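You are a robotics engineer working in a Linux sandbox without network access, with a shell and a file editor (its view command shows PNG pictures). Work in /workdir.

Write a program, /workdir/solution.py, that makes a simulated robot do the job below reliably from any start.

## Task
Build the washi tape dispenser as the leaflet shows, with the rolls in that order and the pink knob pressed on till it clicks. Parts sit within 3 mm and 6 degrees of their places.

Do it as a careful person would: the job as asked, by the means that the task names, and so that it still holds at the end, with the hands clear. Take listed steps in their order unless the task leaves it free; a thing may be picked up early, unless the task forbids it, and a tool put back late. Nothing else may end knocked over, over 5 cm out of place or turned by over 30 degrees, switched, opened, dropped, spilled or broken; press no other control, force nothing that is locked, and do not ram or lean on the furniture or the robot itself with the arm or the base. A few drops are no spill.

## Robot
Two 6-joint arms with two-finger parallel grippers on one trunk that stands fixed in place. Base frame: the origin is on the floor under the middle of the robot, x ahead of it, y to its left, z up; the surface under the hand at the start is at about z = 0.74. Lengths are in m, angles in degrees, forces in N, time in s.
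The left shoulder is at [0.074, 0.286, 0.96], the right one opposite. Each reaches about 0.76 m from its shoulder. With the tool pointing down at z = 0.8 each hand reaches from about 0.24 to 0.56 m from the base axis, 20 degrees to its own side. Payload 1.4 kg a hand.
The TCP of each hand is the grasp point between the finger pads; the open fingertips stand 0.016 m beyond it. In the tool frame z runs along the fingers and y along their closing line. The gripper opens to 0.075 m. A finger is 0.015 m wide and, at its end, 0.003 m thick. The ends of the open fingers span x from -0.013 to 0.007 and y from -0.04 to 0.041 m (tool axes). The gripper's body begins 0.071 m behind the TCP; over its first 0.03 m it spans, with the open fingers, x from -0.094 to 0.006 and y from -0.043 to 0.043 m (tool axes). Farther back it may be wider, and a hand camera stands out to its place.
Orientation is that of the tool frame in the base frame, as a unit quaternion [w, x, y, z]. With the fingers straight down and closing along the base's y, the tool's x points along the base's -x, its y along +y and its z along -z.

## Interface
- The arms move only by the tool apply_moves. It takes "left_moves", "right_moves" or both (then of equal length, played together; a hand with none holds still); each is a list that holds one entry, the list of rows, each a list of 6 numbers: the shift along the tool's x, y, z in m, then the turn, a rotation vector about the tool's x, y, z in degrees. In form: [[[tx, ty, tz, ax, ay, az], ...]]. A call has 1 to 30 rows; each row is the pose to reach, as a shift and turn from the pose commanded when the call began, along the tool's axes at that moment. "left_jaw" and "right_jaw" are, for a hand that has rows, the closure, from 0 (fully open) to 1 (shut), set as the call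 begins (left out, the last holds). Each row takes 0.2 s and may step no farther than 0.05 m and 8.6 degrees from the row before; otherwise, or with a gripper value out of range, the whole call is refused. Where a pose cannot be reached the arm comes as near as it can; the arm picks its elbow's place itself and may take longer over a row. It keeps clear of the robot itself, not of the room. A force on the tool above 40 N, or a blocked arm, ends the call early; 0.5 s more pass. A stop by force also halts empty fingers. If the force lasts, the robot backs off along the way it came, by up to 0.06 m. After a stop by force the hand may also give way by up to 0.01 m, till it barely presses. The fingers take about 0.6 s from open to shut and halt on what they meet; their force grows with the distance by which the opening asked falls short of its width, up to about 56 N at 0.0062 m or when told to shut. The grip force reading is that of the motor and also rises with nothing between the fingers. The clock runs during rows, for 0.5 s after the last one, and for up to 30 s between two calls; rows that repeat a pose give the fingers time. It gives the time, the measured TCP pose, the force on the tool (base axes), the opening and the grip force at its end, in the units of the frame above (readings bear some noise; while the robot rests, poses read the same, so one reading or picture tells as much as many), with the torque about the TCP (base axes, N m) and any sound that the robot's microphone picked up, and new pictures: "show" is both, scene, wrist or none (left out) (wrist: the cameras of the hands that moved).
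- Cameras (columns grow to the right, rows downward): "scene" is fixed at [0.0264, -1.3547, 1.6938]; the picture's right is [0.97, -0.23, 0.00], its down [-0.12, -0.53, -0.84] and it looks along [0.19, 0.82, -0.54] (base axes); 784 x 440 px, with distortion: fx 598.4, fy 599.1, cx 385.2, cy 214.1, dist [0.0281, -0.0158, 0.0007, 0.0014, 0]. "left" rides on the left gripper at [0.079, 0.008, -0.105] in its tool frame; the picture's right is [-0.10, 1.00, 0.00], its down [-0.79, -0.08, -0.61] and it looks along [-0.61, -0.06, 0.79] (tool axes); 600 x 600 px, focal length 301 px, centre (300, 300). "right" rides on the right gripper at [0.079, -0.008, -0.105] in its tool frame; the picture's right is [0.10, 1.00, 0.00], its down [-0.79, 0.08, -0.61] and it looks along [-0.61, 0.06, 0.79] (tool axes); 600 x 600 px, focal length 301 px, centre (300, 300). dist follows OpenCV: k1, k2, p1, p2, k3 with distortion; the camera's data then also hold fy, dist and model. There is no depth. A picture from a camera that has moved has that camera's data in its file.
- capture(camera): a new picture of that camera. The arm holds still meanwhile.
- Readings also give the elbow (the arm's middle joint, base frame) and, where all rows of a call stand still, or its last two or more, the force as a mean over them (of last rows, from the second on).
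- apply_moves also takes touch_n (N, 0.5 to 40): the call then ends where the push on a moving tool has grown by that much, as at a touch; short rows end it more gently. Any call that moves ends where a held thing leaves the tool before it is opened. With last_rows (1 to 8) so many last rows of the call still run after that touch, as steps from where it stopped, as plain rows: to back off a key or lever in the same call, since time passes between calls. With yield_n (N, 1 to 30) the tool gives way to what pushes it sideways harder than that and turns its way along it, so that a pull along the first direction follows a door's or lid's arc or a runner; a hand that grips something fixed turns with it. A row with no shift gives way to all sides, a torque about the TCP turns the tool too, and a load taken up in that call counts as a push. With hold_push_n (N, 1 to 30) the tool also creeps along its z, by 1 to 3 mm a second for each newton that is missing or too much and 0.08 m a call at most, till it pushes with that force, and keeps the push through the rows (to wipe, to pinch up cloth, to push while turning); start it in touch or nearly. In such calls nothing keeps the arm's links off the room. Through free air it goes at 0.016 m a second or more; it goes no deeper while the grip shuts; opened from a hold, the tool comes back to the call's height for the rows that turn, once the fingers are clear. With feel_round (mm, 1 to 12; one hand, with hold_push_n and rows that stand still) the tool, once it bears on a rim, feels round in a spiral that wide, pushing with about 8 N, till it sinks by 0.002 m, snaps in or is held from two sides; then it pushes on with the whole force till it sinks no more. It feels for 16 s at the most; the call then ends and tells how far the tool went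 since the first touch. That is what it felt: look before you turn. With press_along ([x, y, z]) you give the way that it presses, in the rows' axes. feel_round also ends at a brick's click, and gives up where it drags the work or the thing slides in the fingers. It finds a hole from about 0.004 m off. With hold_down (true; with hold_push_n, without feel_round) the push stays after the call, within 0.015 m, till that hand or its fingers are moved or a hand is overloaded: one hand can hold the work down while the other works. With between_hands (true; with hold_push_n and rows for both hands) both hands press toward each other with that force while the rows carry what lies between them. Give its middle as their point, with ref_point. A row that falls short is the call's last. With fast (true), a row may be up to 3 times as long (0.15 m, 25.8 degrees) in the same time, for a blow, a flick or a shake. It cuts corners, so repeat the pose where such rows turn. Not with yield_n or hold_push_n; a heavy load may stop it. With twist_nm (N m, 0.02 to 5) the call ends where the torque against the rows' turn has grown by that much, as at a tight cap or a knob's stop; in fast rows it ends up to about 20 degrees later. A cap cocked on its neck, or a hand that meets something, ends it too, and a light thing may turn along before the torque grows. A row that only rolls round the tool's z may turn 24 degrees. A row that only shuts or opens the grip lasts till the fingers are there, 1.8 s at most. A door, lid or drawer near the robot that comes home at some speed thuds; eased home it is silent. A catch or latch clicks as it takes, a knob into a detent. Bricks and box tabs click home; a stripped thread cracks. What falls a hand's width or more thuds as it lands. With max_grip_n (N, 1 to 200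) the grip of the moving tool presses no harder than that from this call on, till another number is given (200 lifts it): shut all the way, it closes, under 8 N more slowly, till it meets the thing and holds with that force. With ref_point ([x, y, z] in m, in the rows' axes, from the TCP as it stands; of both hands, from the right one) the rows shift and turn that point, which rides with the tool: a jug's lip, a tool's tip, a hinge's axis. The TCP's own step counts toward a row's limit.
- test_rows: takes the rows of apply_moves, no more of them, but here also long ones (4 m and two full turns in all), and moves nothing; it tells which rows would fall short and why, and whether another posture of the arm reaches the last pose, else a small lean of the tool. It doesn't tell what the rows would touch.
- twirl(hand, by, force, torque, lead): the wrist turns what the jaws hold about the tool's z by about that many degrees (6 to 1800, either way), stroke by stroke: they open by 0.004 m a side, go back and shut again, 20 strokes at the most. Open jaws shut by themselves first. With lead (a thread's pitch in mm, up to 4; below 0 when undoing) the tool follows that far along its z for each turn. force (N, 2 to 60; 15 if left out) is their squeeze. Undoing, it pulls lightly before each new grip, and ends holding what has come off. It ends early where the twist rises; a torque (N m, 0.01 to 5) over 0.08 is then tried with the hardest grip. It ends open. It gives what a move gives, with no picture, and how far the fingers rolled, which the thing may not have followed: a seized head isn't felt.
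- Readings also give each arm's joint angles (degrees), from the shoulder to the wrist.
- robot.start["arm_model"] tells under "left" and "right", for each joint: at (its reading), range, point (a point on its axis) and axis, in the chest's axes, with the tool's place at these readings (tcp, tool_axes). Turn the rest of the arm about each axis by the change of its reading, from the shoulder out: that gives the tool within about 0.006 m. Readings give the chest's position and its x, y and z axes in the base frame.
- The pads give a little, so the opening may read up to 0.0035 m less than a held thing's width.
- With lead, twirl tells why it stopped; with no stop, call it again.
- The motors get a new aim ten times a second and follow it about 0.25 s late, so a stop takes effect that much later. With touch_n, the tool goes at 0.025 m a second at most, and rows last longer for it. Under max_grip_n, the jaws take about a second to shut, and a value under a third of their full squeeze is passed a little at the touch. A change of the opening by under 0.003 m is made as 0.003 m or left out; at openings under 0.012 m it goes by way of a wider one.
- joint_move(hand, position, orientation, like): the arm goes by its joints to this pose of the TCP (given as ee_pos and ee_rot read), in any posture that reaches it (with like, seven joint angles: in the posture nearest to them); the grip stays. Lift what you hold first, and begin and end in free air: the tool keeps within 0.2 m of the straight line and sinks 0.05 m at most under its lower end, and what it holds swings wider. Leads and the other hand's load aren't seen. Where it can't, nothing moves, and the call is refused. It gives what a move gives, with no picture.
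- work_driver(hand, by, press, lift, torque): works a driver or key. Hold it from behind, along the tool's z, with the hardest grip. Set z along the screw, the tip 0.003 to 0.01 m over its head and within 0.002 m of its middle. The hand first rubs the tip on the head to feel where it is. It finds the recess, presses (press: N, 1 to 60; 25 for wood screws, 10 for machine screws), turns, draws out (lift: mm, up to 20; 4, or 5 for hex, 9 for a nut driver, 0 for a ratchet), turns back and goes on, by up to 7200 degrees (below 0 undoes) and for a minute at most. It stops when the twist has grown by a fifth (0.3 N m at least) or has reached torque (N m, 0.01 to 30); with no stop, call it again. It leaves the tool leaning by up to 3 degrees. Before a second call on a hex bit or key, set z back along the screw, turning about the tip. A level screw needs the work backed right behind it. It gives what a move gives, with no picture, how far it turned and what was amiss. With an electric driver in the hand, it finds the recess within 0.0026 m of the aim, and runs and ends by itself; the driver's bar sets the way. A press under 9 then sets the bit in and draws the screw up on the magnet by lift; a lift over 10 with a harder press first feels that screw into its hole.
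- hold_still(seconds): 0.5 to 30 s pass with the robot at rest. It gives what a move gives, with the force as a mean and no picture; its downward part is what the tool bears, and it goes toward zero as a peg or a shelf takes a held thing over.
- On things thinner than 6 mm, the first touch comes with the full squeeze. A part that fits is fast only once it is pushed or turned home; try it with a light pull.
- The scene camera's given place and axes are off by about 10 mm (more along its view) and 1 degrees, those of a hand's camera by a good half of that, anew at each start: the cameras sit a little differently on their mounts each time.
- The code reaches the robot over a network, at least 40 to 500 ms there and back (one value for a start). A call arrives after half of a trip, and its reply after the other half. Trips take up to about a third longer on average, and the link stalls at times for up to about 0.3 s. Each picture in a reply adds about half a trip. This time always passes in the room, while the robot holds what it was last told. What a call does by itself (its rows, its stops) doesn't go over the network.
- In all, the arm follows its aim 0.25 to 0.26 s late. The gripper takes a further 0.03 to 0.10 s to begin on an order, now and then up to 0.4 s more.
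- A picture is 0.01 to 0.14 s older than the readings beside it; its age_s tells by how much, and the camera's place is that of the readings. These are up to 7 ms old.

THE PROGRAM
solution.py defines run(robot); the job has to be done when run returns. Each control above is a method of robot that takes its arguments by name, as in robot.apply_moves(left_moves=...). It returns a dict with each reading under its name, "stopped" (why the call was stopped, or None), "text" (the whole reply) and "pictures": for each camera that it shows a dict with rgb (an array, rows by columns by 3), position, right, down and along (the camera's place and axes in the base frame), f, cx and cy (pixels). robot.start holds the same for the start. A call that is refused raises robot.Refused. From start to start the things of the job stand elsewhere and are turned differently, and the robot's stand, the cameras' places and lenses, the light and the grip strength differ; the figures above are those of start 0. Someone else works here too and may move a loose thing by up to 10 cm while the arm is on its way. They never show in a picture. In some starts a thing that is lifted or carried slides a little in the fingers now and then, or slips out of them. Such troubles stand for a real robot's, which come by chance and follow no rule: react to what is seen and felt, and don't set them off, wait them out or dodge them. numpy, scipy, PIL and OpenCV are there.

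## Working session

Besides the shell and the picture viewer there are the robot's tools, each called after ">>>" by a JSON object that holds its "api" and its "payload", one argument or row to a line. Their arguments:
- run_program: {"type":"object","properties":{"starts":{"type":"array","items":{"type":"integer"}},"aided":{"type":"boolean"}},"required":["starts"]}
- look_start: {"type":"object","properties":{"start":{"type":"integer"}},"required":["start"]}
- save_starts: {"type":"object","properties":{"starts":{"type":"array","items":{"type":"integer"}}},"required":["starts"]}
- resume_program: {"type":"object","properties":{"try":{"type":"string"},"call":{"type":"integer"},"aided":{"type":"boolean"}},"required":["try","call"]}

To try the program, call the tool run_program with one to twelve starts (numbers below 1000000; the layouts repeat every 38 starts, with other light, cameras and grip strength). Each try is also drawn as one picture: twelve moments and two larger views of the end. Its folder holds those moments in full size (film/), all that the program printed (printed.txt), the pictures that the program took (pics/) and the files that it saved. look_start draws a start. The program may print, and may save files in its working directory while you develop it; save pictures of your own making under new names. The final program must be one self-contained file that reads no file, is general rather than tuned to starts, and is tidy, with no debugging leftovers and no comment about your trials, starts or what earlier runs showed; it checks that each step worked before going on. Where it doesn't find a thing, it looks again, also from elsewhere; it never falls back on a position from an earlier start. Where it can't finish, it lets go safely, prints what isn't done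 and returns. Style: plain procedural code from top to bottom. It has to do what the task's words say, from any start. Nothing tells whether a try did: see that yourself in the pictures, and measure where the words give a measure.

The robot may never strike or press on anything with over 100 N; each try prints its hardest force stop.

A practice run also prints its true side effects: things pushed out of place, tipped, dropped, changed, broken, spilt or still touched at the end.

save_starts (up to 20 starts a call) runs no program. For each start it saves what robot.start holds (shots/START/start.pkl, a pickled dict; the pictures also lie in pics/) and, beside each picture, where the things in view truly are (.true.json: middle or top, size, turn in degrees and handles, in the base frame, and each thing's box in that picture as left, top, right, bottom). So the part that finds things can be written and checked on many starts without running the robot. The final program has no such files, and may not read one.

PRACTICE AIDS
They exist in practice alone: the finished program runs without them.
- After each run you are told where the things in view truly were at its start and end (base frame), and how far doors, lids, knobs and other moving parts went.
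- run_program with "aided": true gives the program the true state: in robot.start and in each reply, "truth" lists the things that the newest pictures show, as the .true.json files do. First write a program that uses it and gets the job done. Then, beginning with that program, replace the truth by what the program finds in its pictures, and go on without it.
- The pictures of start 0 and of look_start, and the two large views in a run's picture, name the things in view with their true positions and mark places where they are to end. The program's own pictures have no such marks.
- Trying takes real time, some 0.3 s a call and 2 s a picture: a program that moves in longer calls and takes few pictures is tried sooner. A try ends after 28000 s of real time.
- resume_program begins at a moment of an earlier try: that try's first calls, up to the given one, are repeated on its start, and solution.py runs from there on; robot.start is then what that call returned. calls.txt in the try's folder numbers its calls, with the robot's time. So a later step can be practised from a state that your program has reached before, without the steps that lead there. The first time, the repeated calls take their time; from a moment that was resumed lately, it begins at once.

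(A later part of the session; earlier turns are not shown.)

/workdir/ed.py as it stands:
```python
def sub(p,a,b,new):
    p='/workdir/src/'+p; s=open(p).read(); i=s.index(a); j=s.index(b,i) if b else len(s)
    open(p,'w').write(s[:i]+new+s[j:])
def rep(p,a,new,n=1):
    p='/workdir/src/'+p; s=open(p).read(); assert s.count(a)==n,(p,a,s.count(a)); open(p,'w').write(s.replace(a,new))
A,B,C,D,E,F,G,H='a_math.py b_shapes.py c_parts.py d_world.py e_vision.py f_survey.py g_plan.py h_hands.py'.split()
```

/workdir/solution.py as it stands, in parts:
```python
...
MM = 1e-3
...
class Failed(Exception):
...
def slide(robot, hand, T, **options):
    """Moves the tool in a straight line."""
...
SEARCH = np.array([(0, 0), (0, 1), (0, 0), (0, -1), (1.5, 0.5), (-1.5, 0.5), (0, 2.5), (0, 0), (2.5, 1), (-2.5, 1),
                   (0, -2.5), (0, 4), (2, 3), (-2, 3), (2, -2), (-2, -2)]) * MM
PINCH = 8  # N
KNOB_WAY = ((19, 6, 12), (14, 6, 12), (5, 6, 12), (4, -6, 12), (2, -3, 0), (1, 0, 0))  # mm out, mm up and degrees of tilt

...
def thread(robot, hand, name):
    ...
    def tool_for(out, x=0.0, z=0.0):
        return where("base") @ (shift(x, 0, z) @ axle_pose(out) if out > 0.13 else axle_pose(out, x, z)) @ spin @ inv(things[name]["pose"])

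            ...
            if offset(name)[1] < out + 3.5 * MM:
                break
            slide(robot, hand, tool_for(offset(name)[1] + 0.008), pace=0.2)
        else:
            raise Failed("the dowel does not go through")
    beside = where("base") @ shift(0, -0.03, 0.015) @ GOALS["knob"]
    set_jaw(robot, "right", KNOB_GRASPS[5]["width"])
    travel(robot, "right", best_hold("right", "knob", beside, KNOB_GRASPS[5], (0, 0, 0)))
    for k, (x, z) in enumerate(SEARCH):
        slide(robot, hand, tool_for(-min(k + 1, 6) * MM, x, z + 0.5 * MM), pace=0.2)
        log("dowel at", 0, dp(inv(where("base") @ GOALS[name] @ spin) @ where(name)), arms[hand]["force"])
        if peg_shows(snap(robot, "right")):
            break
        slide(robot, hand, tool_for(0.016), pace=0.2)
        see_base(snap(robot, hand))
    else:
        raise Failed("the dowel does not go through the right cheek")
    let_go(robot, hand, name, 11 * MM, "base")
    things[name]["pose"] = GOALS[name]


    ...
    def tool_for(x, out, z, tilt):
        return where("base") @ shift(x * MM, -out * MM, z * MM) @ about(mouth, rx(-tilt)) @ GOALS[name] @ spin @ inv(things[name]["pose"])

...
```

```bash
cd /workdir && python3 - <<'E'
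exec(open('/workdir/ed.py').read())
rep(H,'''    for k, (x, z) in enumerate(SEARCH):
        slide(robot, hand, tool_for(-min(k + 1, 6) * MM, x, z + 0.5 * MM), pace=0.2)
''','''    for k, (x, z) in enumerate(SEARCH + LOW_AIM):
        slide(robot, hand, tool_for(0.016, x, z), pace=0.2)
        slide(robot, hand, tool_for(-min(k + 1, 6) * MM, x, z), pace=0.2)
''')
rep(H,'''        slide(robot, hand, tool_for(0.016), pace=0.2)
        see_base''','''        slide(robot, hand, tool_for(0.016, x, z), pace=0.2)
        see_base''')
rep(H,'''PINCH = 8  # N
''','''LOW_AIM = (0.5 * MM, -3 * MM)  # a push on the lower rim of its hole tips a cheek less than one on the upper rim
PINCH = 8  # N
''')
E
python3 final.py && cp solution.py final_1540.py && sed -n 1,135p solution.py
```

```text
unused top set()
1959 lines; longest 149 over 140: 8
"""Builds the washi tape dispenser: cheeks, rolls, dowel, knob and tear bar, in the leaflet's order."""
from itertools import product

import cv2
import numpy as np
from scipy.optimize import least_squares
from scipy.spatial import ConvexHull
from scipy.spatial.transform import Rotation

MM = 1e-3
DEG = np.pi / 180
HANDS = ("left", "right")
SIDE = {"left": 1, "right": -1}
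OTHER = {"left": "right", "right": "left"}


# ---------------------------------------------------------------- poses (4 x 4, also in stacks)

def shift(x=0.0, y=0.0, z=0.0):
    x, y, z = np.broadcast_arrays(x, y, z)
    T = np.tile(np.eye(4), x.shape + (1, 1))
    T[..., :3, 3] = np.stack([x, y, z], -1)
    return T


def turn(axis, angle):
    i, j = (axis + 1) % 3, (axis + 2) % 3
    T = np.tile(np.eye(4), np.shape(angle) + (1, 1))
    T[..., i, i] = T[..., j, j] = np.cos(angle)
    T[..., j, i] = np.sin(angle)
    T[..., i, j] = -np.sin(angle)
    return T


def rx(degrees):
    return turn(0, np.asarray(degrees) * DEG)


def ry(degrees):
    return turn(1, np.asarray(degrees) * DEG)


def rz(degrees):
    return turn(2, np.asarray(degrees) * DEG)


def inv(T):
    return np.linalg.inv(T)


def pose(x):
    """Pose from a shift and a rotation vector."""
    T = shift(*x[:3])
    T[:3, :3] = Rotation.from_rotvec(x[3:]).as_matrix()
    return T


def unpose(T):
    return np.concatenate([T[..., :3, 3], Rotation.from_matrix(T[..., :3, :3]).as_rotvec()], -1)


def carry(T, points):
    return points @ np.swapaxes(T[..., :3, :3], -1, -2) + T[..., None, :3, 3]


def products(A, B):
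    """Every pose of A times every pose of B."""
    return (A.reshape(-1, 1, 4, 4) @ B.reshape(1, -1, 4, 4)).reshape(-1, 4, 4)


def distance(A, B):
    return np.linalg.norm((A - B)[..., :3, 3], axis=-1)


def about(centre, T):
    """The motion T made about the pose centre."""
    return centre @ T @ inv(centre)


def between(A, B, n):
    """n poses on the straight way from A to B, B being the last."""
    x = unpose(inv(A) @ B)
    return np.array([A @ pose(x * k / n) for k in range(1, n + 1)])


# ---------------------------------------------------------------- arms

UPPER_ARM, FOREARM, ELBOW_BEND = 0.264, 0.25224, 13.76 * DEG
SHOULDER_OUT, WRIST_LINK, TCP_FROM_WRIST = 0.02, 0.074, np.array([0.044, 0, 0.1663])
LOW = np.array([-140, -88, 22, -88, -88, -118]) * DEG
HIGH = np.array([140, 118, 175, 88, 88, 118]) * DEG
DOWN = ry(180)

arms = {}


def links(q):
    """Elbow, forearm's end, wrist and tool for joint angles q, seen from the arm's foot."""
    q = np.moveaxis(q, -1, 0)
    elbow = turn(2, q[0]) @ shift(SHOULDER_OUT) @ turn(1, q[1]) @ shift(z=UPPER_ARM)
    forearm = elbow @ turn(1, q[2] - ELBOW_BEND) @ shift(z=FOREARM)
    wrist = forearm @ turn(1, q[3] + ELBOW_BEND) @ shift(z=WRIST_LINK) @ DOWN
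    return elbow, forearm, wrist, wrist @ turn(0, q[4]) @ turn(2, q[5]) @ DOWN @ shift(*TCP_FROM_WRIST)


def angles(T):
    """Joint angles that put the tool at T, seen from the arm's foot."""
    w = T[..., :3, 3] - T[..., :3, :3] @ TCP_FROM_WRIST
    swing = np.arctan2(w[..., 1], w[..., 0])
    R = turn(2, -swing) @ T @ DOWN
    pitch = np.arctan2(R[..., 0, 2], R[..., 2, 2])
    out = np.hypot(w[..., 0], w[..., 1]) - SHOULDER_OUT + WRIST_LINK * np.sin(pitch)
    up = w[..., 2] + WRIST_LINK * np.cos(pitch)
    bend = np.arccos(np.clip((out**2 + up**2 - UPPER_ARM**2 - FOREARM**2) / (2 * UPPER_ARM * FOREARM), -1, 1))
    lift = np.arctan2(out, up) - np.arctan2(FOREARM * np.sin(bend), UPPER_ARM + FOREARM * np.cos(bend))
    return np.stack([swing, lift, bend + ELBOW_BEND, pitch + np.pi - lift - bend - ELBOW_BEND,
                     np.arcsin(np.clip(-R[..., 1, 2], -1, 1)), np.arctan2(R[..., 1, 0], R[..., 1, 1])], -1)


# ---------------------------------------------------------------- shapes (given in mm, kept in m)

def hull(corners):
    """Convex shape: its faces as A p <= b, and its edges."""
    corners = np.array(corners, float) * MM
    found = ConvexHull(corners)
    planes, lines = found.equations, []
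    for i, (triangle, neighbours) in enumerate(zip(found.simplices, found.neighbors)):
        for k, j in enumerate(neighbours):
            if j > i and planes[i, :3] @ planes[j, :3] < 0.999:
                lines.append(corners[np.delete(triangle, k)])
    planes = np.unique(planes.round(7), axis=0)
    middle = corners.mean(0)
    return dict(A=planes[:, :3], b=-planes[:, 3], lines=np.array(lines), rims=(), origin=np.zeros(3), corners=corners,
                middle=middle, radius=np.linalg.norm(corners - middle, axis=1).max())
```

```bash
cd /workdir && grep -n "#" solution.py | grep -v "# -----" | cut -c1-170; grep -n "open(\|pickle\|print(\|truth\|import " solution.py; python3 -m pyflakes solution.py 2>&1 | head; python3 - <<'E'
import ast,builtins,symtable
s=open('/workdir/solution.py').read()
g={}; exec(s,g)
def walk(t):
    for sym in t.get_symbols():
        if sym.is_global() and sym.is_referenced() and sym.get_name() not in g and not hasattr(builtins,sym.get_name()): print('undefined',t.get_name(),sym.get_name())
    for c in t.get_children(): walk(c)
walk(symtable.symtable(s,'s','exec')); print('ok')
E
```

```text
258:# Each has its own frame, with the axes that it has in the finished dispenser: x ahead, y left, z up.
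380:things = {}    # name: its kind, what it is on (a hand, the base or None for the table) and its pose there
381:fixtures = []  # (solids, pose) of all that stays where it is
382:sounds = []    # what the microphone has picked up
483:FRICTION = np.array([0.29, 0.40, 0.25, 0.28, 0.22, 0.22]) * DEG  # by so much a joint trails its aim
484:STIFFNESS = np.array([75, 75, 75, 14, 12, 10])  # N m per radian
933:# The readings are off by joint offsets, a shifted foot and a shifted camera. The open fingers in the picture tell
934:# where the camera sits, and pictures of the dispenser's base from several sides tell the rest.
1164:HOP = shift(0.04, 0, BOARD_THICKNESS)  # from the table's edge onto the board
1351:LOW_AIM = (0.5 * MM, -3 * MM)  # a push on the lower rim of its hole tips a cheek less than one on the upper rim
1352:PINCH = 8  # N
1353:KNOB_WAY = ((19, 6, 12), (14, 6, 12), (5, 6, 12), (4, -6, 12), (2, -3, 0), (1, 0, 0))  # mm out, mm up and degrees of tilt
2:from itertools import product
4:import cv2
5:import numpy as np
6:from scipy.optimize import least_squares
7:from scipy.spatial import ConvexHull
8:from scipy.spatial.transform import Rotation
1957:        print(f"Stopped, as {why}. Not in place:", ", ".join(name for name in GOALS if things[name]["on"] != "base"))
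python3.13: No module named pyflakes
undefined top s
undefined top a
undefined top b
undefined top y
undefined top x
undefined top z
undefined top xs
undefined top t
undefined top name
undefined top colour
undefined top size
undefined top k
ok
```

>>> {"api": "run_program", "payload": {
  "starts": [103970,103973,103976,103979,103982,103985,103988,103991,103994,103997,104000,104003]
}}

```text
start 103970: the program ran to its end; ended at 921 s after 400 calls; force stops 0; side effects: none; picture: runs/075_start103970/film.png
truly, at the start (base frame, m): dispenser cheek middle [0.34, 0.25, 0.773], turned -90.0 degrees; dispenser cheek middle [0.34, -0.09, 0.773], turned -90.0 degrees; patterned roll middle [0.561, -0.058, 0.753], turned 104.0 degrees; patterned roll middle [0.257, 0.302, 0.752], turned -168.0 degrees; patterned roll middle [0.43, -0.076, 0.753], turned 86.0 degrees; patterned roll middle [0.463, 0.445, 0.753], turned 81.0 degrees; patterned roll middle [0.577, 0.204, 0.753], turned 180.0 degrees; patterned roll middle [0.541, 0.404, 0.753], turned 176.0 degrees; dowel middle [0.313, 0.081, 0.767], turned 0.0 degrees; tear bar middle [0.375, 0.08, 0.762], turned -90.0 degrees; end knob middle [0.57, -0.213, 0.755], turned 130.0 degrees; taping board middle [0.43, 0.08, 0.751], turned -90.0 degrees; dispenser base middle [0.476, 0.08, 0.76], turned -90.0 degrees
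truly, at the end (base frame, m): dispenser cheek middle [0.491, 0.152, 0.777], turned -90.0 degrees; dispenser cheek middle [0.491, 0.007, 0.777], turned -90.0 degrees; patterned roll middle [0.49, 0.132, 0.784], turned 179.0 degrees; patterned roll middle [0.491, 0.111, 0.784], turned -2.0 degrees; patterned roll middle [0.491, 0.09, 0.784], turned -1.0 degrees; patterned roll middle [0.491, 0.069, 0.784], turned 179.0 degrees; patterned roll middle [0.491, 0.048, 0.784], turned 0.0 degrees; patterned roll middle [0.492, 0.028, 0.784], turned 0.0 degrees; dowel middle [0.492, 0.083, 0.784], turned 0.0 degrees; tear bar middle [0.444, 0.08, 0.766], turned -90.0 degrees; end knob middle [0.492, -0.009, 0.783], turned 0.0 degrees

start 103973: the program ran to its end; ended at 760 s after 374 calls; force stops 0; side effects: none; picture: runs/075_start103973/film.png
truly, at the start (base frame, m): dispenser cheek middle [0.29, 0.3, 0.773], turned -90.0 degrees; dispenser cheek middle [0.29, -0.04, 0.773], turned -90.0 degrees; patterned roll middle [0.205, -0.135, 0.752], turned -87.0 degrees; patterned roll middle [0.413, 0.368, 0.753], turned 81.0 degrees; patterned roll middle [0.516, -0.04, 0.753], turned -37.0 degrees; patterned roll middle [0.519, 0.238, 0.753], turned -10.0 degrees; patterned roll middle [0.538, -0.146, 0.753], turned -120.0 degrees; patterned roll middle [0.53, 0.408, 0.753], turned -114.0 degrees; dowel middle [0.263, 0.131, 0.767], turned 0.0 degrees; tear bar middle [0.325, 0.13, 0.762], turned -90.0 degrees; end knob middle [0.294, -0.134, 0.755], turned -105.0 degrees; taping board middle [0.38, 0.13, 0.751], turned -90.0 degrees; dispenser base middle [0.426, 0.13, 0.76], turned -90.0 degrees; tape dispenser leaflet middle [0.67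, 0.115, 0.873], turned -91.0 degrees
truly, at the end (base frame, m): dispenser cheek middle [0.441, 0.203, 0.777], turned -90.0 degrees; dispenser cheek middle [0.44, 0.057, 0.777], turned -90.0 degrees; patterned roll middle [0.441, 0.183, 0.784], turned 0.0 degrees; patterned roll middle [0.441, 0.161, 0.784], turned 178.0 degrees; patterned roll middle [0.44, 0.14, 0.784], turned 178.0 degrees; patterned roll middle [0.441, 0.119, 0.784], turned 179.0 degrees; patterned roll middle [0.44, 0.098, 0.784], turned 178.0 degrees; patterned roll middle [0.441, 0.078, 0.784], turned 0.0 degrees; dowel middle [0.441, 0.133, 0.784], turned 180.0 degrees; tear bar middle [0.394, 0.13, 0.766], turned -90.0 degrees; end knob middle [0.44, 0.042, 0.783], turned 180.0 degrees; taping board middle [0.38, 0.13, 0.751], turned -90.0 degrees; dispenser base middle [0.426, 0.13, 0.76], turned -90.0 degrees

start 103976: the program ran to its end; ended at 829 s after 397 calls; force stops 0; side effects: none; picture: runs/075_start103976/film.png
truly, at the start (base frame, m): dispenser cheek middle [0.44, 0.3, 0.773], turned -90.0 degrees; dispenser cheek middle [0.44, -0.04, 0.773], turned -90.0 degrees; patterned roll middle [0.64, -0.158, 0.753], turned -16.0 degrees; patterned roll middle [0.623, 0.338, 0.753], turned 71.0 degrees; patterned roll middle [0.507, -0.195, 0.753], turned 72.0 degrees; patterned roll middle [0.391, 0.392, 0.753], turned -125.0 degrees; patterned roll middle [0.41, -0.185, 0.753], turned 59.0 degrees; patterned roll middle [0.468, 0.485, 0.753], turned 57.0 degrees; dowel middle [0.413, 0.131, 0.767], turned 0.0 degrees; tear bar middle [0.475, 0.13, 0.762], turned -90.0 degrees; end knob middle [0.465, -0.002, 0.755], turned -133.0 degrees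; taping board middle [0.53, 0.13, 0.751], turned -90.0 degrees
truly, at the end (base frame, m): dispenser cheek middle [0.59, 0.202, 0.777], turned -90.0 degrees; dispenser cheek middle [0.59, 0.057, 0.777], turned -90.0 degrees; patterned roll middle [0.591, 0.183, 0.784], turned 179.0 degrees; patterned roll middle [0.589, 0.161, 0.784], turned -1.0 degrees; patterned roll middle [0.591, 0.14, 0.784], turned 179.0 degrees; patterned roll middle [0.591, 0.119, 0.784], turned -1.0 degrees; patterned roll middle [0.591, 0.098, 0.784], turned 179.0 degrees; patterned roll middle [0.591, 0.077, 0.784], turned 0.0 degrees; dowel middle [0.591, 0.134, 0.783], turned 0.0 degrees; tear bar middle [0.543, 0.13, 0.766], turned -90.0 degrees; end knob middle [0.591, 0.043, 0.783], turned 0.0 degrees

start 103979: the program ran to its end; ended at 927 s after 424 calls; force stops 0; side effects: none; picture: runs/075_start103979/film.png
truly, at the start (base frame, m): dispenser cheek middle [0.34, 0.25, 0.773], turned -90.0 degrees; dispenser cheek middle [0.34, -0.09, 0.773], turned -90.0 degrees; patterned roll middle [0.256, -0.103, 0.752], turned 117.0 degrees; patterned roll middle [0.428, 0.306, 0.753], turned 179.0 degrees; patterned roll middle [0.321, -0.263, 0.753], turned -30.0 degrees; patterned roll middle [0.252, 0.272, 0.751], turned -100.0 degrees; patterned roll middle [0.571, -0.199, 0.753], turned 87.0 degrees; patterned roll middle [0.567, 0.166, 0.753], turned 3.0 degrees; dowel middle [0.313, 0.081, 0.767], turned 0.0 degrees; tear bar middle [0.377, 0.14, 0.762], turned 113.0 degrees; end knob middle [0.471, -0.235, 0.755], turned 83.0 degrees; taping board middle [0.43, 0.08, 0.751], turned -90.0 degrees; dispenser base middle [0.476, 0.08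, 0.76], turned -90.0 degrees
truly, at the end (base frame, m): dispenser cheek middle [0.49, 0.152, 0.777], turned -90.0 degrees; dispenser cheek middle [0.49, 0.007, 0.777], turned -90.0 degrees; patterned roll middle [0.491, 0.132, 0.784], turned 178.0 degrees; patterned roll middle [0.49, 0.111, 0.784], turned 178.0 degrees; patterned roll middle [0.491, 0.09, 0.784], turned 179.0 degrees; patterned roll middle [0.49, 0.069, 0.784], turned 180.0 degrees; patterned roll middle [0.491, 0.047, 0.784], turned 0.0 degrees; patterned roll middle [0.491, 0.027, 0.784], turned 0.0 degrees; dowel middle [0.491, 0.083, 0.784], turned 180.0 degrees; tear bar middle [0.443, 0.08, 0.766], turned 90.0 degrees; end knob middle [0.491, -0.009, 0.783], turned 0.0 degrees

start 103982: the program ran to its end; ended at 864 s after 443 calls; force stops 0; side effects: none; picture: runs/075_start103982/film.png
truly, at the start (base frame, m): dispenser cheek middle [0.44, 0.3, 0.773], turned -90.0 degrees; dispenser cheek middle [0.44, -0.04, 0.773], turned -90.0 degrees; patterned roll middle [0.639, -0.199, 0.753], turned 79.0 degrees; patterned roll middle [0.533, 0.302, 0.753], turned 135.0 degrees; patterned roll middle [0.642, -0.075, 0.753], turned -154.0 degrees; patterned roll middle [0.678, 0.308, 0.753], turned -160.0 degrees; patterned roll middle [0.512, -0.069, 0.753], turned -94.0 degrees; patterned roll middle [0.4, 0.378, 0.753], turned -132.0 degrees; dowel middle [0.413, 0.131, 0.767], turned 0.0 degrees; tear bar middle [0.485, 0.19, 0.762], turned 95.0 degrees; end knob middle [0.36, 0.165, 0.754], turned 161.0 degrees; taping board middle [0.53, 0.13, 0.751], turned -90.0 degrees; dispenser base middle [0.576, 0.13, 0.76], turned -90.0 degrees
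truly, at the end (base frame, m): dispenser cheek middle [0.591, 0.203, 0.777], turned -90.0 degrees; dispenser cheek middle [0.591, 0.057, 0.777], turned -90.0 degrees; patterned roll middle [0.591, 0.183, 0.785], turned 179.0 degrees; patterned roll middle [0.591, 0.162, 0.784], turned 179.0 degrees; patterned roll middle [0.591, 0.14, 0.784], turned -2.0 degrees; patterned roll middle [0.591, 0.119, 0.784], turned -1.0 degrees; patterned roll middle [0.59, 0.099, 0.784], turned 0.0 degrees; patterned roll middle [0.59, 0.077, 0.785], turned -180.0 degrees; dowel middle [0.591, 0.134, 0.784], turned -180.0 degrees; tear bar middle [0.543, 0.13, 0.766], turned 90.0 degrees; end knob middle [0.591, 0.042, 0.783], turned 0.0 degrees

start 103985: the program ran to its end; ended at 1002 s after 445 calls; force stops 0; side effects: none; picture: runs/075_start103985/film.png
truly, at the start (base frame, m): dispenser cheek middle [0.34, 0.2, 0.773], turned -90.0 degrees; dispenser cheek middle [0.34, -0.14, 0.773], turned -90.0 degrees; patterned roll middle [0.586, -0.183, 0.753], turned -173.0 degrees; patterned roll middle [0.35, 0.355, 0.753], turned 2.0 degrees; patterned roll middle [0.53, -0.257, 0.753], turned -19.0 degrees; patterned roll middle [0.524, 0.201, 0.753], turned 153.0 degrees; patterned roll middle [0.49, -0.169, 0.753], turned 26.0 degrees; patterned roll middle [0.498, 0.395, 0.753], turned -145.0 degrees; dowel middle [0.313, 0.031, 0.767], turned 0.0 degrees; tear bar middle [0.224, -0.22, 0.747], turned 63.0 degrees; end knob middle [0.318, -0.321, 0.755], turned -58.0 degrees; taping board middle [0.43, 0.03, 0.751], turned -90.0 degrees; dispenser base middle [0.476, 0.03, 0.76], turned -90.0 degrees
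truly, at the end (base frame, m): dispenser cheek middle [0.491, 0.102, 0.777], turned -90.0 degrees; dispenser cheek middle [0.491, -0.044, 0.777], turned -90.0 degrees; patterned roll middle [0.491, 0.082, 0.784], turned 178.0 degrees; patterned roll middle [0.491, 0.061, 0.784], turned -180.0 degrees; patterned roll middle [0.49, 0.04, 0.784], turned -1.0 degrees; patterned roll middle [0.491, 0.02, 0.784], turned 0.0 degrees; patterned roll middle [0.491, -0.002, 0.784], turned 179.0 degrees; patterned roll middle [0.49, -0.023, 0.784], turned 1.0 degrees; dowel middle [0.491, 0.033, 0.784], turned 0.0 degrees; tear bar middle [0.444, 0.029, 0.766], turned -90.0 degrees; end knob middle [0.49, -0.059, 0.783], turned 0.0 degrees

start 103988: the program ran to its end; ended at 809 s after 383 calls; force stops 0; side effects: none; picture: runs/075_start103988/film.png
truly, at the start (base frame, m): dispenser cheek middle [0.34, 0.2, 0.773], turned -90.0 degrees; dispenser cheek middle [0.34, -0.14, 0.773], turned -90.0 degrees; patterned roll middle [0.517, -0.24, 0.753], turned -54.0 degrees; patterned roll middle [0.578, 0.156, 0.753], turned 174.0 degrees; patterned roll middle [0.539, -0.316, 0.753], turned -35.0 degrees; patterned roll middle [0.514, 0.33, 0.753], turned 116.0 degrees; patterned roll middle [0.312, -0.295, 0.753], turned 168.0 degrees; patterned roll middle [0.359, 0.272, 0.753], turned -131.0 degrees; dowel middle [0.313, 0.031, 0.767], turned 0.0 degrees; tear bar middle [0.468, -0.141, 0.762], turned -147.0 degrees; end knob middle [0.573, -0.043, 0.755], turned 43.0 degrees; taping board middle [0.43, 0.03, 0.751], turned -90.0 degrees; dispenser base middle [0.476, 0.03, 0.76], turned -90.0 degrees
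truly, at the end (base frame, m): dispenser cheek middle [0.49, 0.103, 0.777], turned -90.0 degrees; dispenser cheek middle [0.49, -0.043, 0.777], turned -90.0 degrees; patterned roll middle [0.489, 0.082, 0.784], turned 179.0 degrees; patterned roll middle [0.49, 0.061, 0.784], turned 178.0 degrees; patterned roll middle [0.49, 0.04, 0.785], turned 178.0 degrees; patterned roll middle [0.49, 0.019, 0.784], turned 179.0 degrees; patterned roll middle [0.489, -0.002, 0.784], turned -1.0 degrees; patterned roll middle [0.491, -0.023, 0.784], turned -180.0 degrees; dowel middle [0.491, 0.034, 0.784], turned 0.0 degrees; tear bar middle [0.443, 0.03, 0.766], turned -90.0 degrees; end knob middle [0.491, -0.057, 0.784], turned 180.0 degrees

start 103991: the program ran to its end; ended at 943 s after 399 calls; force stops 0; side effects: none; picture: runs/075_start103991/film.png
truly, at the start (base frame, m): dispenser cheek middle [0.49, 0.25, 0.773], turned -90.0 degrees; dispenser cheek middle [0.49, -0.09, 0.773], turned -90.0 degrees; patterned roll middle [0.561, -0.187, 0.753], turned -62.0 degrees; patterned roll middle [0.565, 0.446, 0.753], turned -137.0 degrees; patterned roll middle [0.619, -0.27, 0.753], turned 7.0 degrees; patterned roll middle [0.72, 0.106, 0.753], turned 118.0 degrees; patterned roll middle [0.433, -0.166, 0.753], turned 33.0 degrees; patterned roll middle [0.736, 0.304, 0.753], turned 133.0 degrees; dowel middle [0.463, 0.081, 0.767], turned 0.0 degrees; tear bar middle [0.52, 0.158, 0.762], turned 103.0 degrees; end knob middle [0.468, -0.234, 0.755], turned -42.0 degrees
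truly, at the end (base frame, m): dispenser cheek middle [0.641, 0.152, 0.777], turned -90.0 degrees; dispenser cheek middle [0.641, 0.007, 0.777], turned -90.0 degrees; patterned roll middle [0.642, 0.132, 0.784], turned 178.0 degrees; patterned roll middle [0.642, 0.111, 0.784], turned 180.0 degrees; patterned roll middle [0.641, 0.091, 0.785], turned -1.0 degrees; patterned roll middle [0.64, 0.069, 0.784], turned 179.0 degrees; patterned roll middle [0.641, 0.048, 0.785], turned -1.0 degrees; patterned roll middle [0.642, 0.026, 0.784], turned 180.0 degrees; dowel middle [0.641, 0.083, 0.784], turned -1.0 degrees; tear bar middle [0.594, 0.08, 0.766], turned 90.0 degrees; end knob middle [0.64, -0.008, 0.783], turned 179.0 degrees

start 103994: the program ran to its end; ended at 869 s after 411 calls; force stops 0; side effects: none; picture: runs/075_start103994/film.png
truly, at the start (base frame, m): dispenser cheek middle [0.39, 0.3, 0.773], turned -90.0 degrees; dispenser cheek middle [0.39, -0.04, 0.773], turned -90.0 degrees; patterned roll middle [0.478, -0.091, 0.753], turned -157.0 degrees; patterned roll middle [0.465, 0.371, 0.753], turned 116.0 degrees; patterned roll middle [0.634, -0.117, 0.753], turned 47.0 degrees; patterned roll middle [0.43, 0.236, 0.753], turned 87.0 degrees; patterned roll middle [0.618, -0.017, 0.753], turned -26.0 degrees; patterned roll middle [0.559, 0.48, 0.753], turned 44.0 degrees; dowel middle [0.363, 0.131, 0.767], turned 0.0 degrees; tear bar middle [0.305, 0.158, 0.756], turned 88.0 degrees; end knob middle [0.375, -0.195, 0.755], turned 26.0 degrees; taping board middle [0.48, 0.13, 0.751], turned -90.0 degrees; dispenser base middle [0.526, 0.13, 0.76], turned -90.0 degrees
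truly, at the end (base frame, m): dispenser cheek middle [0.541, 0.203, 0.777], turned -90.0 degrees; dispenser cheek middle [0.541, 0.058, 0.777], turned -90.0 degrees; patterned roll middle [0.54, 0.183, 0.784], turned -1.0 degrees; patterned roll middle [0.54, 0.162, 0.784], turned -2.0 degrees; patterned roll middle [0.54, 0.141, 0.784], turned 179.0 degrees; patterned roll middle [0.54, 0.12, 0.784], turned 0.0 degrees; patterned roll middle [0.54, 0.099, 0.784], turned 178.0 degrees; patterned roll middle [0.54, 0.078, 0.784], turned 0.0 degrees; dowel middle [0.541, 0.135, 0.783], turned 0.0 degrees; tear bar middle [0.493, 0.13, 0.766], turned 90.0 degrees; end knob middle [0.541, 0.043, 0.783], turned 180.0 degrees; taping board middle [0.48, 0.13, 0.751], turned -90.0 degrees

start 103997: the program ran to its end; ended at 992 s after 453 calls; force stops 0; side effects: none; picture: runs/075_start103997/film.png
truly, at the start (base frame, m): dispenser cheek middle [0.49, 0.15, 0.773], turned -90.0 degrees; dispenser cheek middle [0.49, -0.19, 0.773], turned -90.0 degrees; patterned roll middle [0.412, -0.317, 0.753], turned 129.0 degrees; patterned roll middle [0.466, 0.27, 0.753], turned 161.0 degrees; patterned roll middle [0.564, -0.228, 0.753], turned -139.0 degrees; patterned roll middle [0.735, 0.254, 0.753], turned -8.0 degrees; patterned roll middle [0.525, 0.075, 0.753], turned -116.0 degrees; patterned roll middle [0.616, 0.283, 0.753], turned 131.0 degrees; dowel middle [0.463, -0.019, 0.767], turned 0.0 degrees; tear bar middle [0.737, 0.083, 0.762], turned -71.0 degrees; end knob middle [0.547, -0.374, 0.755], turned 162.0 degrees
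truly, at the end (base frame, m): dispenser cheek middle [0.641, 0.053, 0.777], turned -90.0 degrees; dispenser cheek middle [0.64, -0.093, 0.777], turned -89.0 degrees; patterned roll middle [0.64, 0.033, 0.784], turned -2.0 degrees; patterned roll middle [0.641, 0.012, 0.784], turned 178.0 degrees; patterned roll middle [0.641, -0.009, 0.784], turned 178.0 degrees; patterned roll middle [0.64, -0.03, 0.784], turned -1.0 degrees; patterned roll middle [0.641, -0.051, 0.784], turned -179.0 degrees; patterned roll middle [0.641, -0.072, 0.784], turned -180.0 degrees; dowel middle [0.641, -0.016, 0.783], turned 0.0 degrees; tear bar middle [0.594, -0.02, 0.766], turned -90.0 degrees; end knob middle [0.64, -0.108, 0.783], turned 0.0 degrees

start 104000: the program ran to its end; ended at 844 s after 411 calls; force stops 0; side effects: none; picture: runs/075_start104000/film.png
truly, at the start (base frame, m): dispenser cheek middle [0.34, 0.15, 0.773], turned -90.0 degrees; dispenser cheek middle [0.34, -0.19, 0.773], turned -90.0 degrees; patterned roll middle [0.297, -0.377, 0.753], turned 163.0 degrees; patterned roll middle [0.272, 0.239, 0.753], turned -8.0 degrees; patterned roll middle [0.439, -0.22, 0.753], turned -160.0 degrees; patterned roll middle [0.566, 0.29, 0.753], turned -86.0 degrees; patterned roll middle [0.3, -0.261, 0.753], turned 136.0 degrees; patterned roll middle [0.569, 0.02, 0.753], turned 7.0 degrees; dowel middle [0.313, -0.019, 0.767], turned 0.0 degrees; tear bar middle [0.491, 0.108, 0.762], turned -11.0 degrees; end knob middle [0.587, -0.274, 0.755], turned 127.0 degrees; taping board middle [0.43, -0.02, 0.751], turned -90.0 degrees; dispenser base middle [0.476, -0.02, 0.76], turned -90.0 degrees
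truly, at the end (base frame, m): dispenser cheek middle [0.49, 0.053, 0.777], turned -90.0 degrees; dispenser cheek middle [0.49, -0.093, 0.777], turned -90.0 degrees; patterned roll middle [0.49, 0.033, 0.784], turned -1.0 degrees; patterned roll middle [0.491, 0.011, 0.784], turned 179.0 degrees; patterned roll middle [0.489, -0.01, 0.784], turned -1.0 degrees; patterned roll middle [0.491, -0.031, 0.784], turned -1.0 degrees; patterned roll middle [0.491, -0.052, 0.784], turned -1.0 degrees; patterned roll middle [0.49, -0.072, 0.784], turned -179.0 degrees; dowel middle [0.489, -0.017, 0.783], turned 0.0 degrees; tear bar middle [0.443, -0.02, 0.766], turned -90.0 degrees; end knob middle [0.489, -0.108, 0.783], turned 0.0 degrees

start 104003: the program ran to its end; ended at 810 s after 372 calls; force stops 0; side effects: none; picture: runs/075_start104003/film.png
truly, at the start (base frame, m): dispenser cheek middle [0.34, 0.15, 0.773], turned -90.0 degrees; dispenser cheek middle [0.34, -0.19, 0.773], turned -90.0 degrees; patterned roll middle [0.337, -0.252, 0.753], turned -160.0 degrees; patterned roll middle [0.396, 0.343, 0.753], turned -3.0 degrees; patterned roll middle [0.257, -0.289, 0.752], turned 69.0 degrees; patterned roll middle [0.292, 0.201, 0.753], turned 9.0 degrees; patterned roll middle [0.475, -0.348, 0.753], turned 121.0 degrees; patterned roll middle [0.381, 0.246, 0.753], turned 138.0 degrees; dowel middle [0.313, -0.019, 0.767], turned 0.0 degrees; tear bar middle [0.525, 0.098, 0.762], turned 5.0 degrees; end knob middle [0.566, -0.228, 0.755], turned -107.0 degrees; taping board middle [0.43, -0.02, 0.751], turned -90.0 degrees; dispenser base middle [0.476, -0.02, 0.76], turned -90.0 degrees
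truly, at the end (base frame, m): dispenser cheek middle [0.491, 0.053, 0.777], turned -90.0 degrees; dispenser cheek middle [0.491, -0.093, 0.777], turned -90.0 degrees; patterned roll middle [0.491, 0.032, 0.784], turned -1.0 degrees; patterned roll middle [0.491, 0.011, 0.784], turned 179.0 degrees; patterned roll middle [0.49, -0.01, 0.784], turned 0.0 degrees; patterned roll middle [0.49, -0.03, 0.784], turned 179.0 degrees; patterned roll middle [0.49, -0.051, 0.784], turned -1.0 degrees; patterned roll middle [0.49, -0.073, 0.784], turned 0.0 degrees; dowel middle [0.491, -0.017, 0.783], turned 0.0 degrees; tear bar middle [0.443, -0.02, 0.766], turned -90.0 degrees; end knob middle [0.49, -0.109, 0.783], turned 180.0 degrees
```

```bash
cd /workdir && cmp solution.py final_1540.py && ls runs/075_start103970 runs/075_start103970/film | head -40; sed -n 1,3p runs/075_start103970/calls.txt; for d in runs/075_*; do echo "$(basename $d) printed: $(wc -c < $d/printed.txt) $(awk '{$1="";$2="";$3=""; print}' $d/calls.txt | sort | uniq -c | tr -s ' \n' ' ')"; done; ls runs/075_start103970/pics | head -5; ls runs/075_start103970/pics | wc -l
```

```text
runs/075_start103970:
calls.txt
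film
film.png
pics
printed.txt
solution.py

runs/075_start103970/film:
00_0s.png
01_33s.png
02_56s.png
03_95s.png
04_156s.png
05_217s.png
06_278s.png
07_392s.png
08_552s.png
09_721s.png
10_800s.png
11_921s.png
1 0.9 s joint_move
2 1.9 s joint_move
3 3.2 s apply_moves
075_start103970 printed: 0  393 apply_moves 7 joint_move 
075_start103973 printed: 0  367 apply_moves 7 joint_move 
075_start103976 printed: 0  392 apply_moves 5 joint_move 
075_start103979 printed: 0  410 apply_moves 10 joint_move 
075_start103982 printed: 0  434 apply_moves 9 joint_move 
075_start103985 printed: 0  435 apply_moves 10 joint_move 
075_start103988 printed: 0  378 apply_moves 5 joint_move 
075_start103991 printed: 0  392 apply_moves 7 joint_move 
075_start103994 printed: 0  400 apply_moves 11 joint_move 
075_start103997 printed: 0  442 apply_moves 11 joint_move 
075_start104000 printed: 0  402 apply_moves 9 joint_move 
075_start104003 printed: 0  367 apply_moves 5 joint_move 
000_left.json
000_left.png
000_right.json
000_right.png
000_scene.json
216
```

```bash
cd /workdir && python3 - <<'E'
import cv2,glob,numpy as np
im=cv2.imread('runs/075_start103970/film.png'); print(im.shape)
ims=[]
for d in sorted(glob.glob('runs/075_*')):
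    f=sorted(glob.glob(d+'/film/*.png'))[-1]; a=cv2.imread(f)
    a=cv2.resize(a,(640,int(640*a.shape[0]/a.shape[1])),interpolation=cv2.INTER_AREA); cv2.putText(a,d[-6:],(5,22),0,0.8,(255,255,0),2); ims.append(a)
cv2.imwrite('v/m.jpg',np.vstack([np.hstack(ims[i:i+3]) for i in range(0,12,3)]),[1,90])
E
cat runs/075_start103970/pics/000_left.json | head -c 400; ls runs/075_start103970/pics | tail -4
```

```text
(1000, 1280, 3)
{"position": [0.2019, 0.1897, 1.1159], "right": [0.0988, 0.9951, -0.0074], "down": [0.7838, -0.0732, 0.6167], "along": [0.6131, -0.0667, -0.7872], "f": 301.3, "cx": 300.0, "cy": 300.0, "age_s": 0.014}446_left.json
446_left.png
449_left.json
449_left.png
```

View /workdir/v/m.jpg

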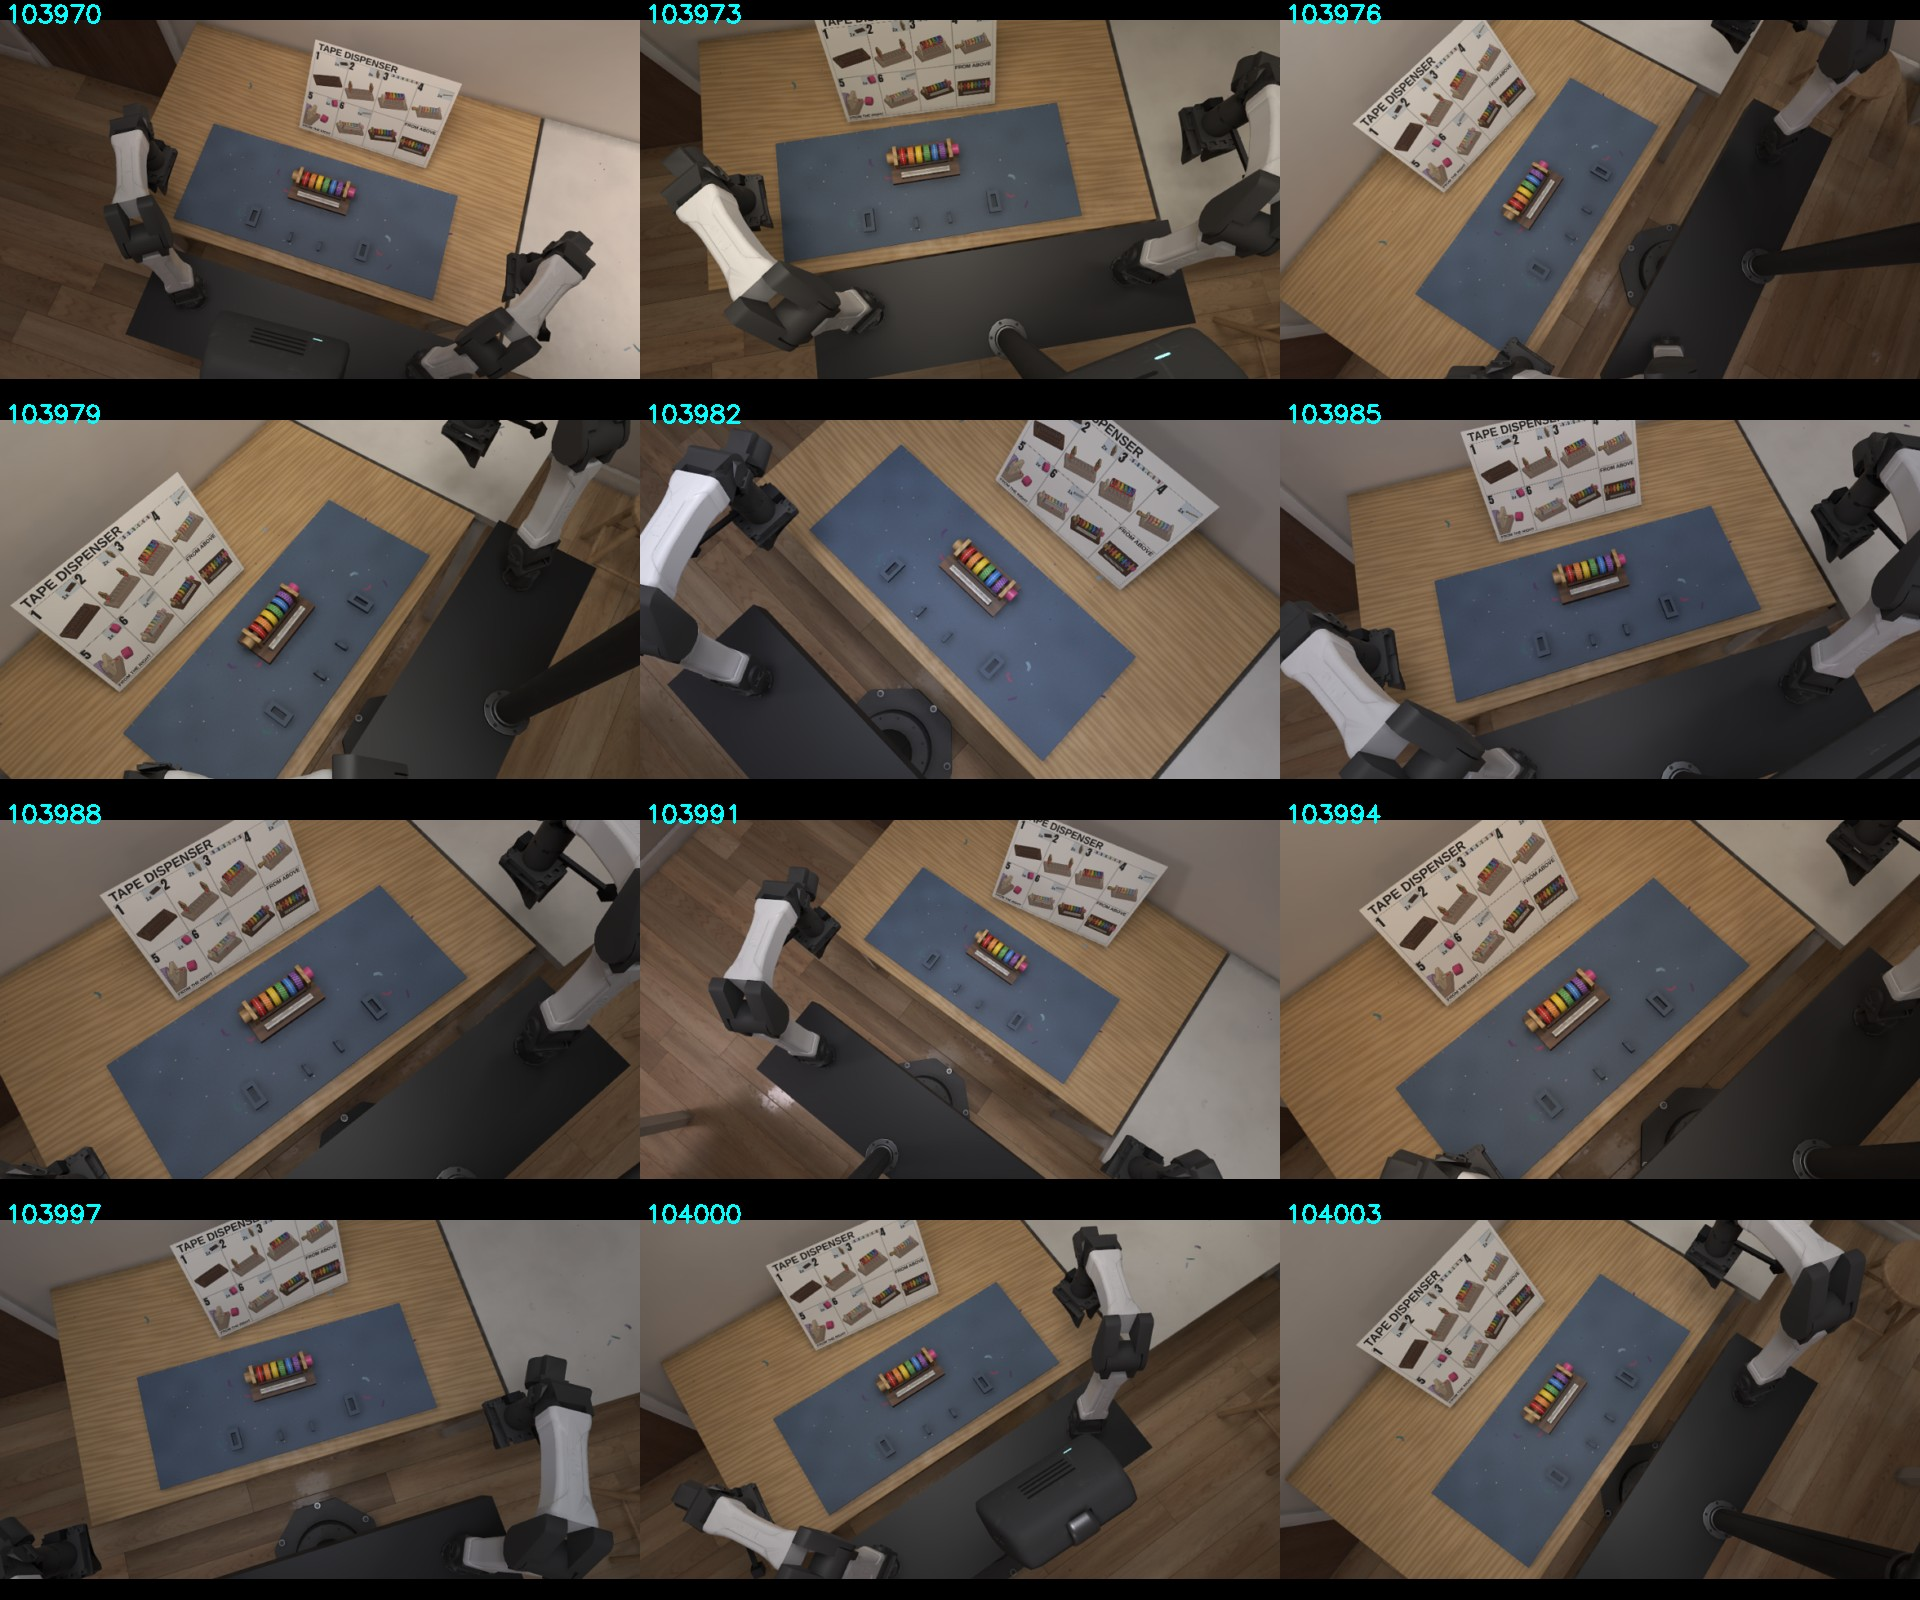

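```bash
cd /workdir && python3 - <<'E'
import cv2,glob,numpy as np,os
rows=[]
for d in sorted(glob.glob('runs/075_*')):
    J=[int(l.split()[0]) for l in open(d+'/calls.txt') if 'joint_move' in l]
    n=len(open(d+'/calls.txt').readlines())
    print(d[-6:],n,J)
    P=sorted(glob.glob(d+'/pics/*_left.png')+glob.glob(d+'/pics/*_right.png')); num=lambda p:int(os.path.basename(p)[:3])
    ev=[]
    for j in J[2:-3]:
        if not ev or j-ev[-1]>5: ev.append(j)
    for j in ev:
        b=[p for p in P if num(p)<j][-2:]; a=[p for p in P if num(p)>j][:1]
        ims=[]
        for p in b+a:
            im=cv2.resize(cv2.imread(p)[::-1,::-1],(300,300),interpolation=cv2.INTER_AREA); im=(255*(im/255.)**0.75).astype(np.uint8)
            cv2.putText(im,f"{d[-6:]} j{j} {os.path.basename(p)[:5]}",(3,16),0,0.55,(255,255,0),2); ims.append(im)
        while len(ims)<3: ims.append(ims[0]*0)
        rows.append(np.hstack(ims))
print(len(rows))
while len(rows)%2: rows.append(rows[0]*0)
R=[np.hstack(rows[i:i+2]) for i in range(0,len(rows),2)]
cv2.imwrite('v/m.jpg',np.vstack(R[:5]),[1,88]); 
if R[5:]: cv2.imwrite('v/m2.jpg',np.vstack(R[5:]),[1,88])
E
```

```text
103970 400 [1, 2, 185, 187, 375, 397, 399]
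103973 374 [1, 2, 99, 100, 351, 371, 373]
103976 397 [1, 2, 373, 394, 396]
103979 420 [1, 2, 176, 177, 186, 189, 192, 396, 417, 419]
103982 443 [1, 2, 97, 99, 177, 178, 418, 440, 442]
103985 445 [1, 2, 54, 176, 177, 211, 213, 397, 442, 443]
103988 383 [1, 2, 359, 380, 381]
103991 399 [1, 2, 368, 369, 373, 395, 397]
103994 411 [1, 2, 69, 72, 122, 123, 175, 176, 388, 408, 410]
103997 453 [1, 2, 191, 192, 272, 273, 421, 422, 426, 449, 451]
104000 411 [1, 2, 202, 204, 282, 283, 387, 408, 410]
104003 372 [1, 2, 349, 369, 371]
19
```

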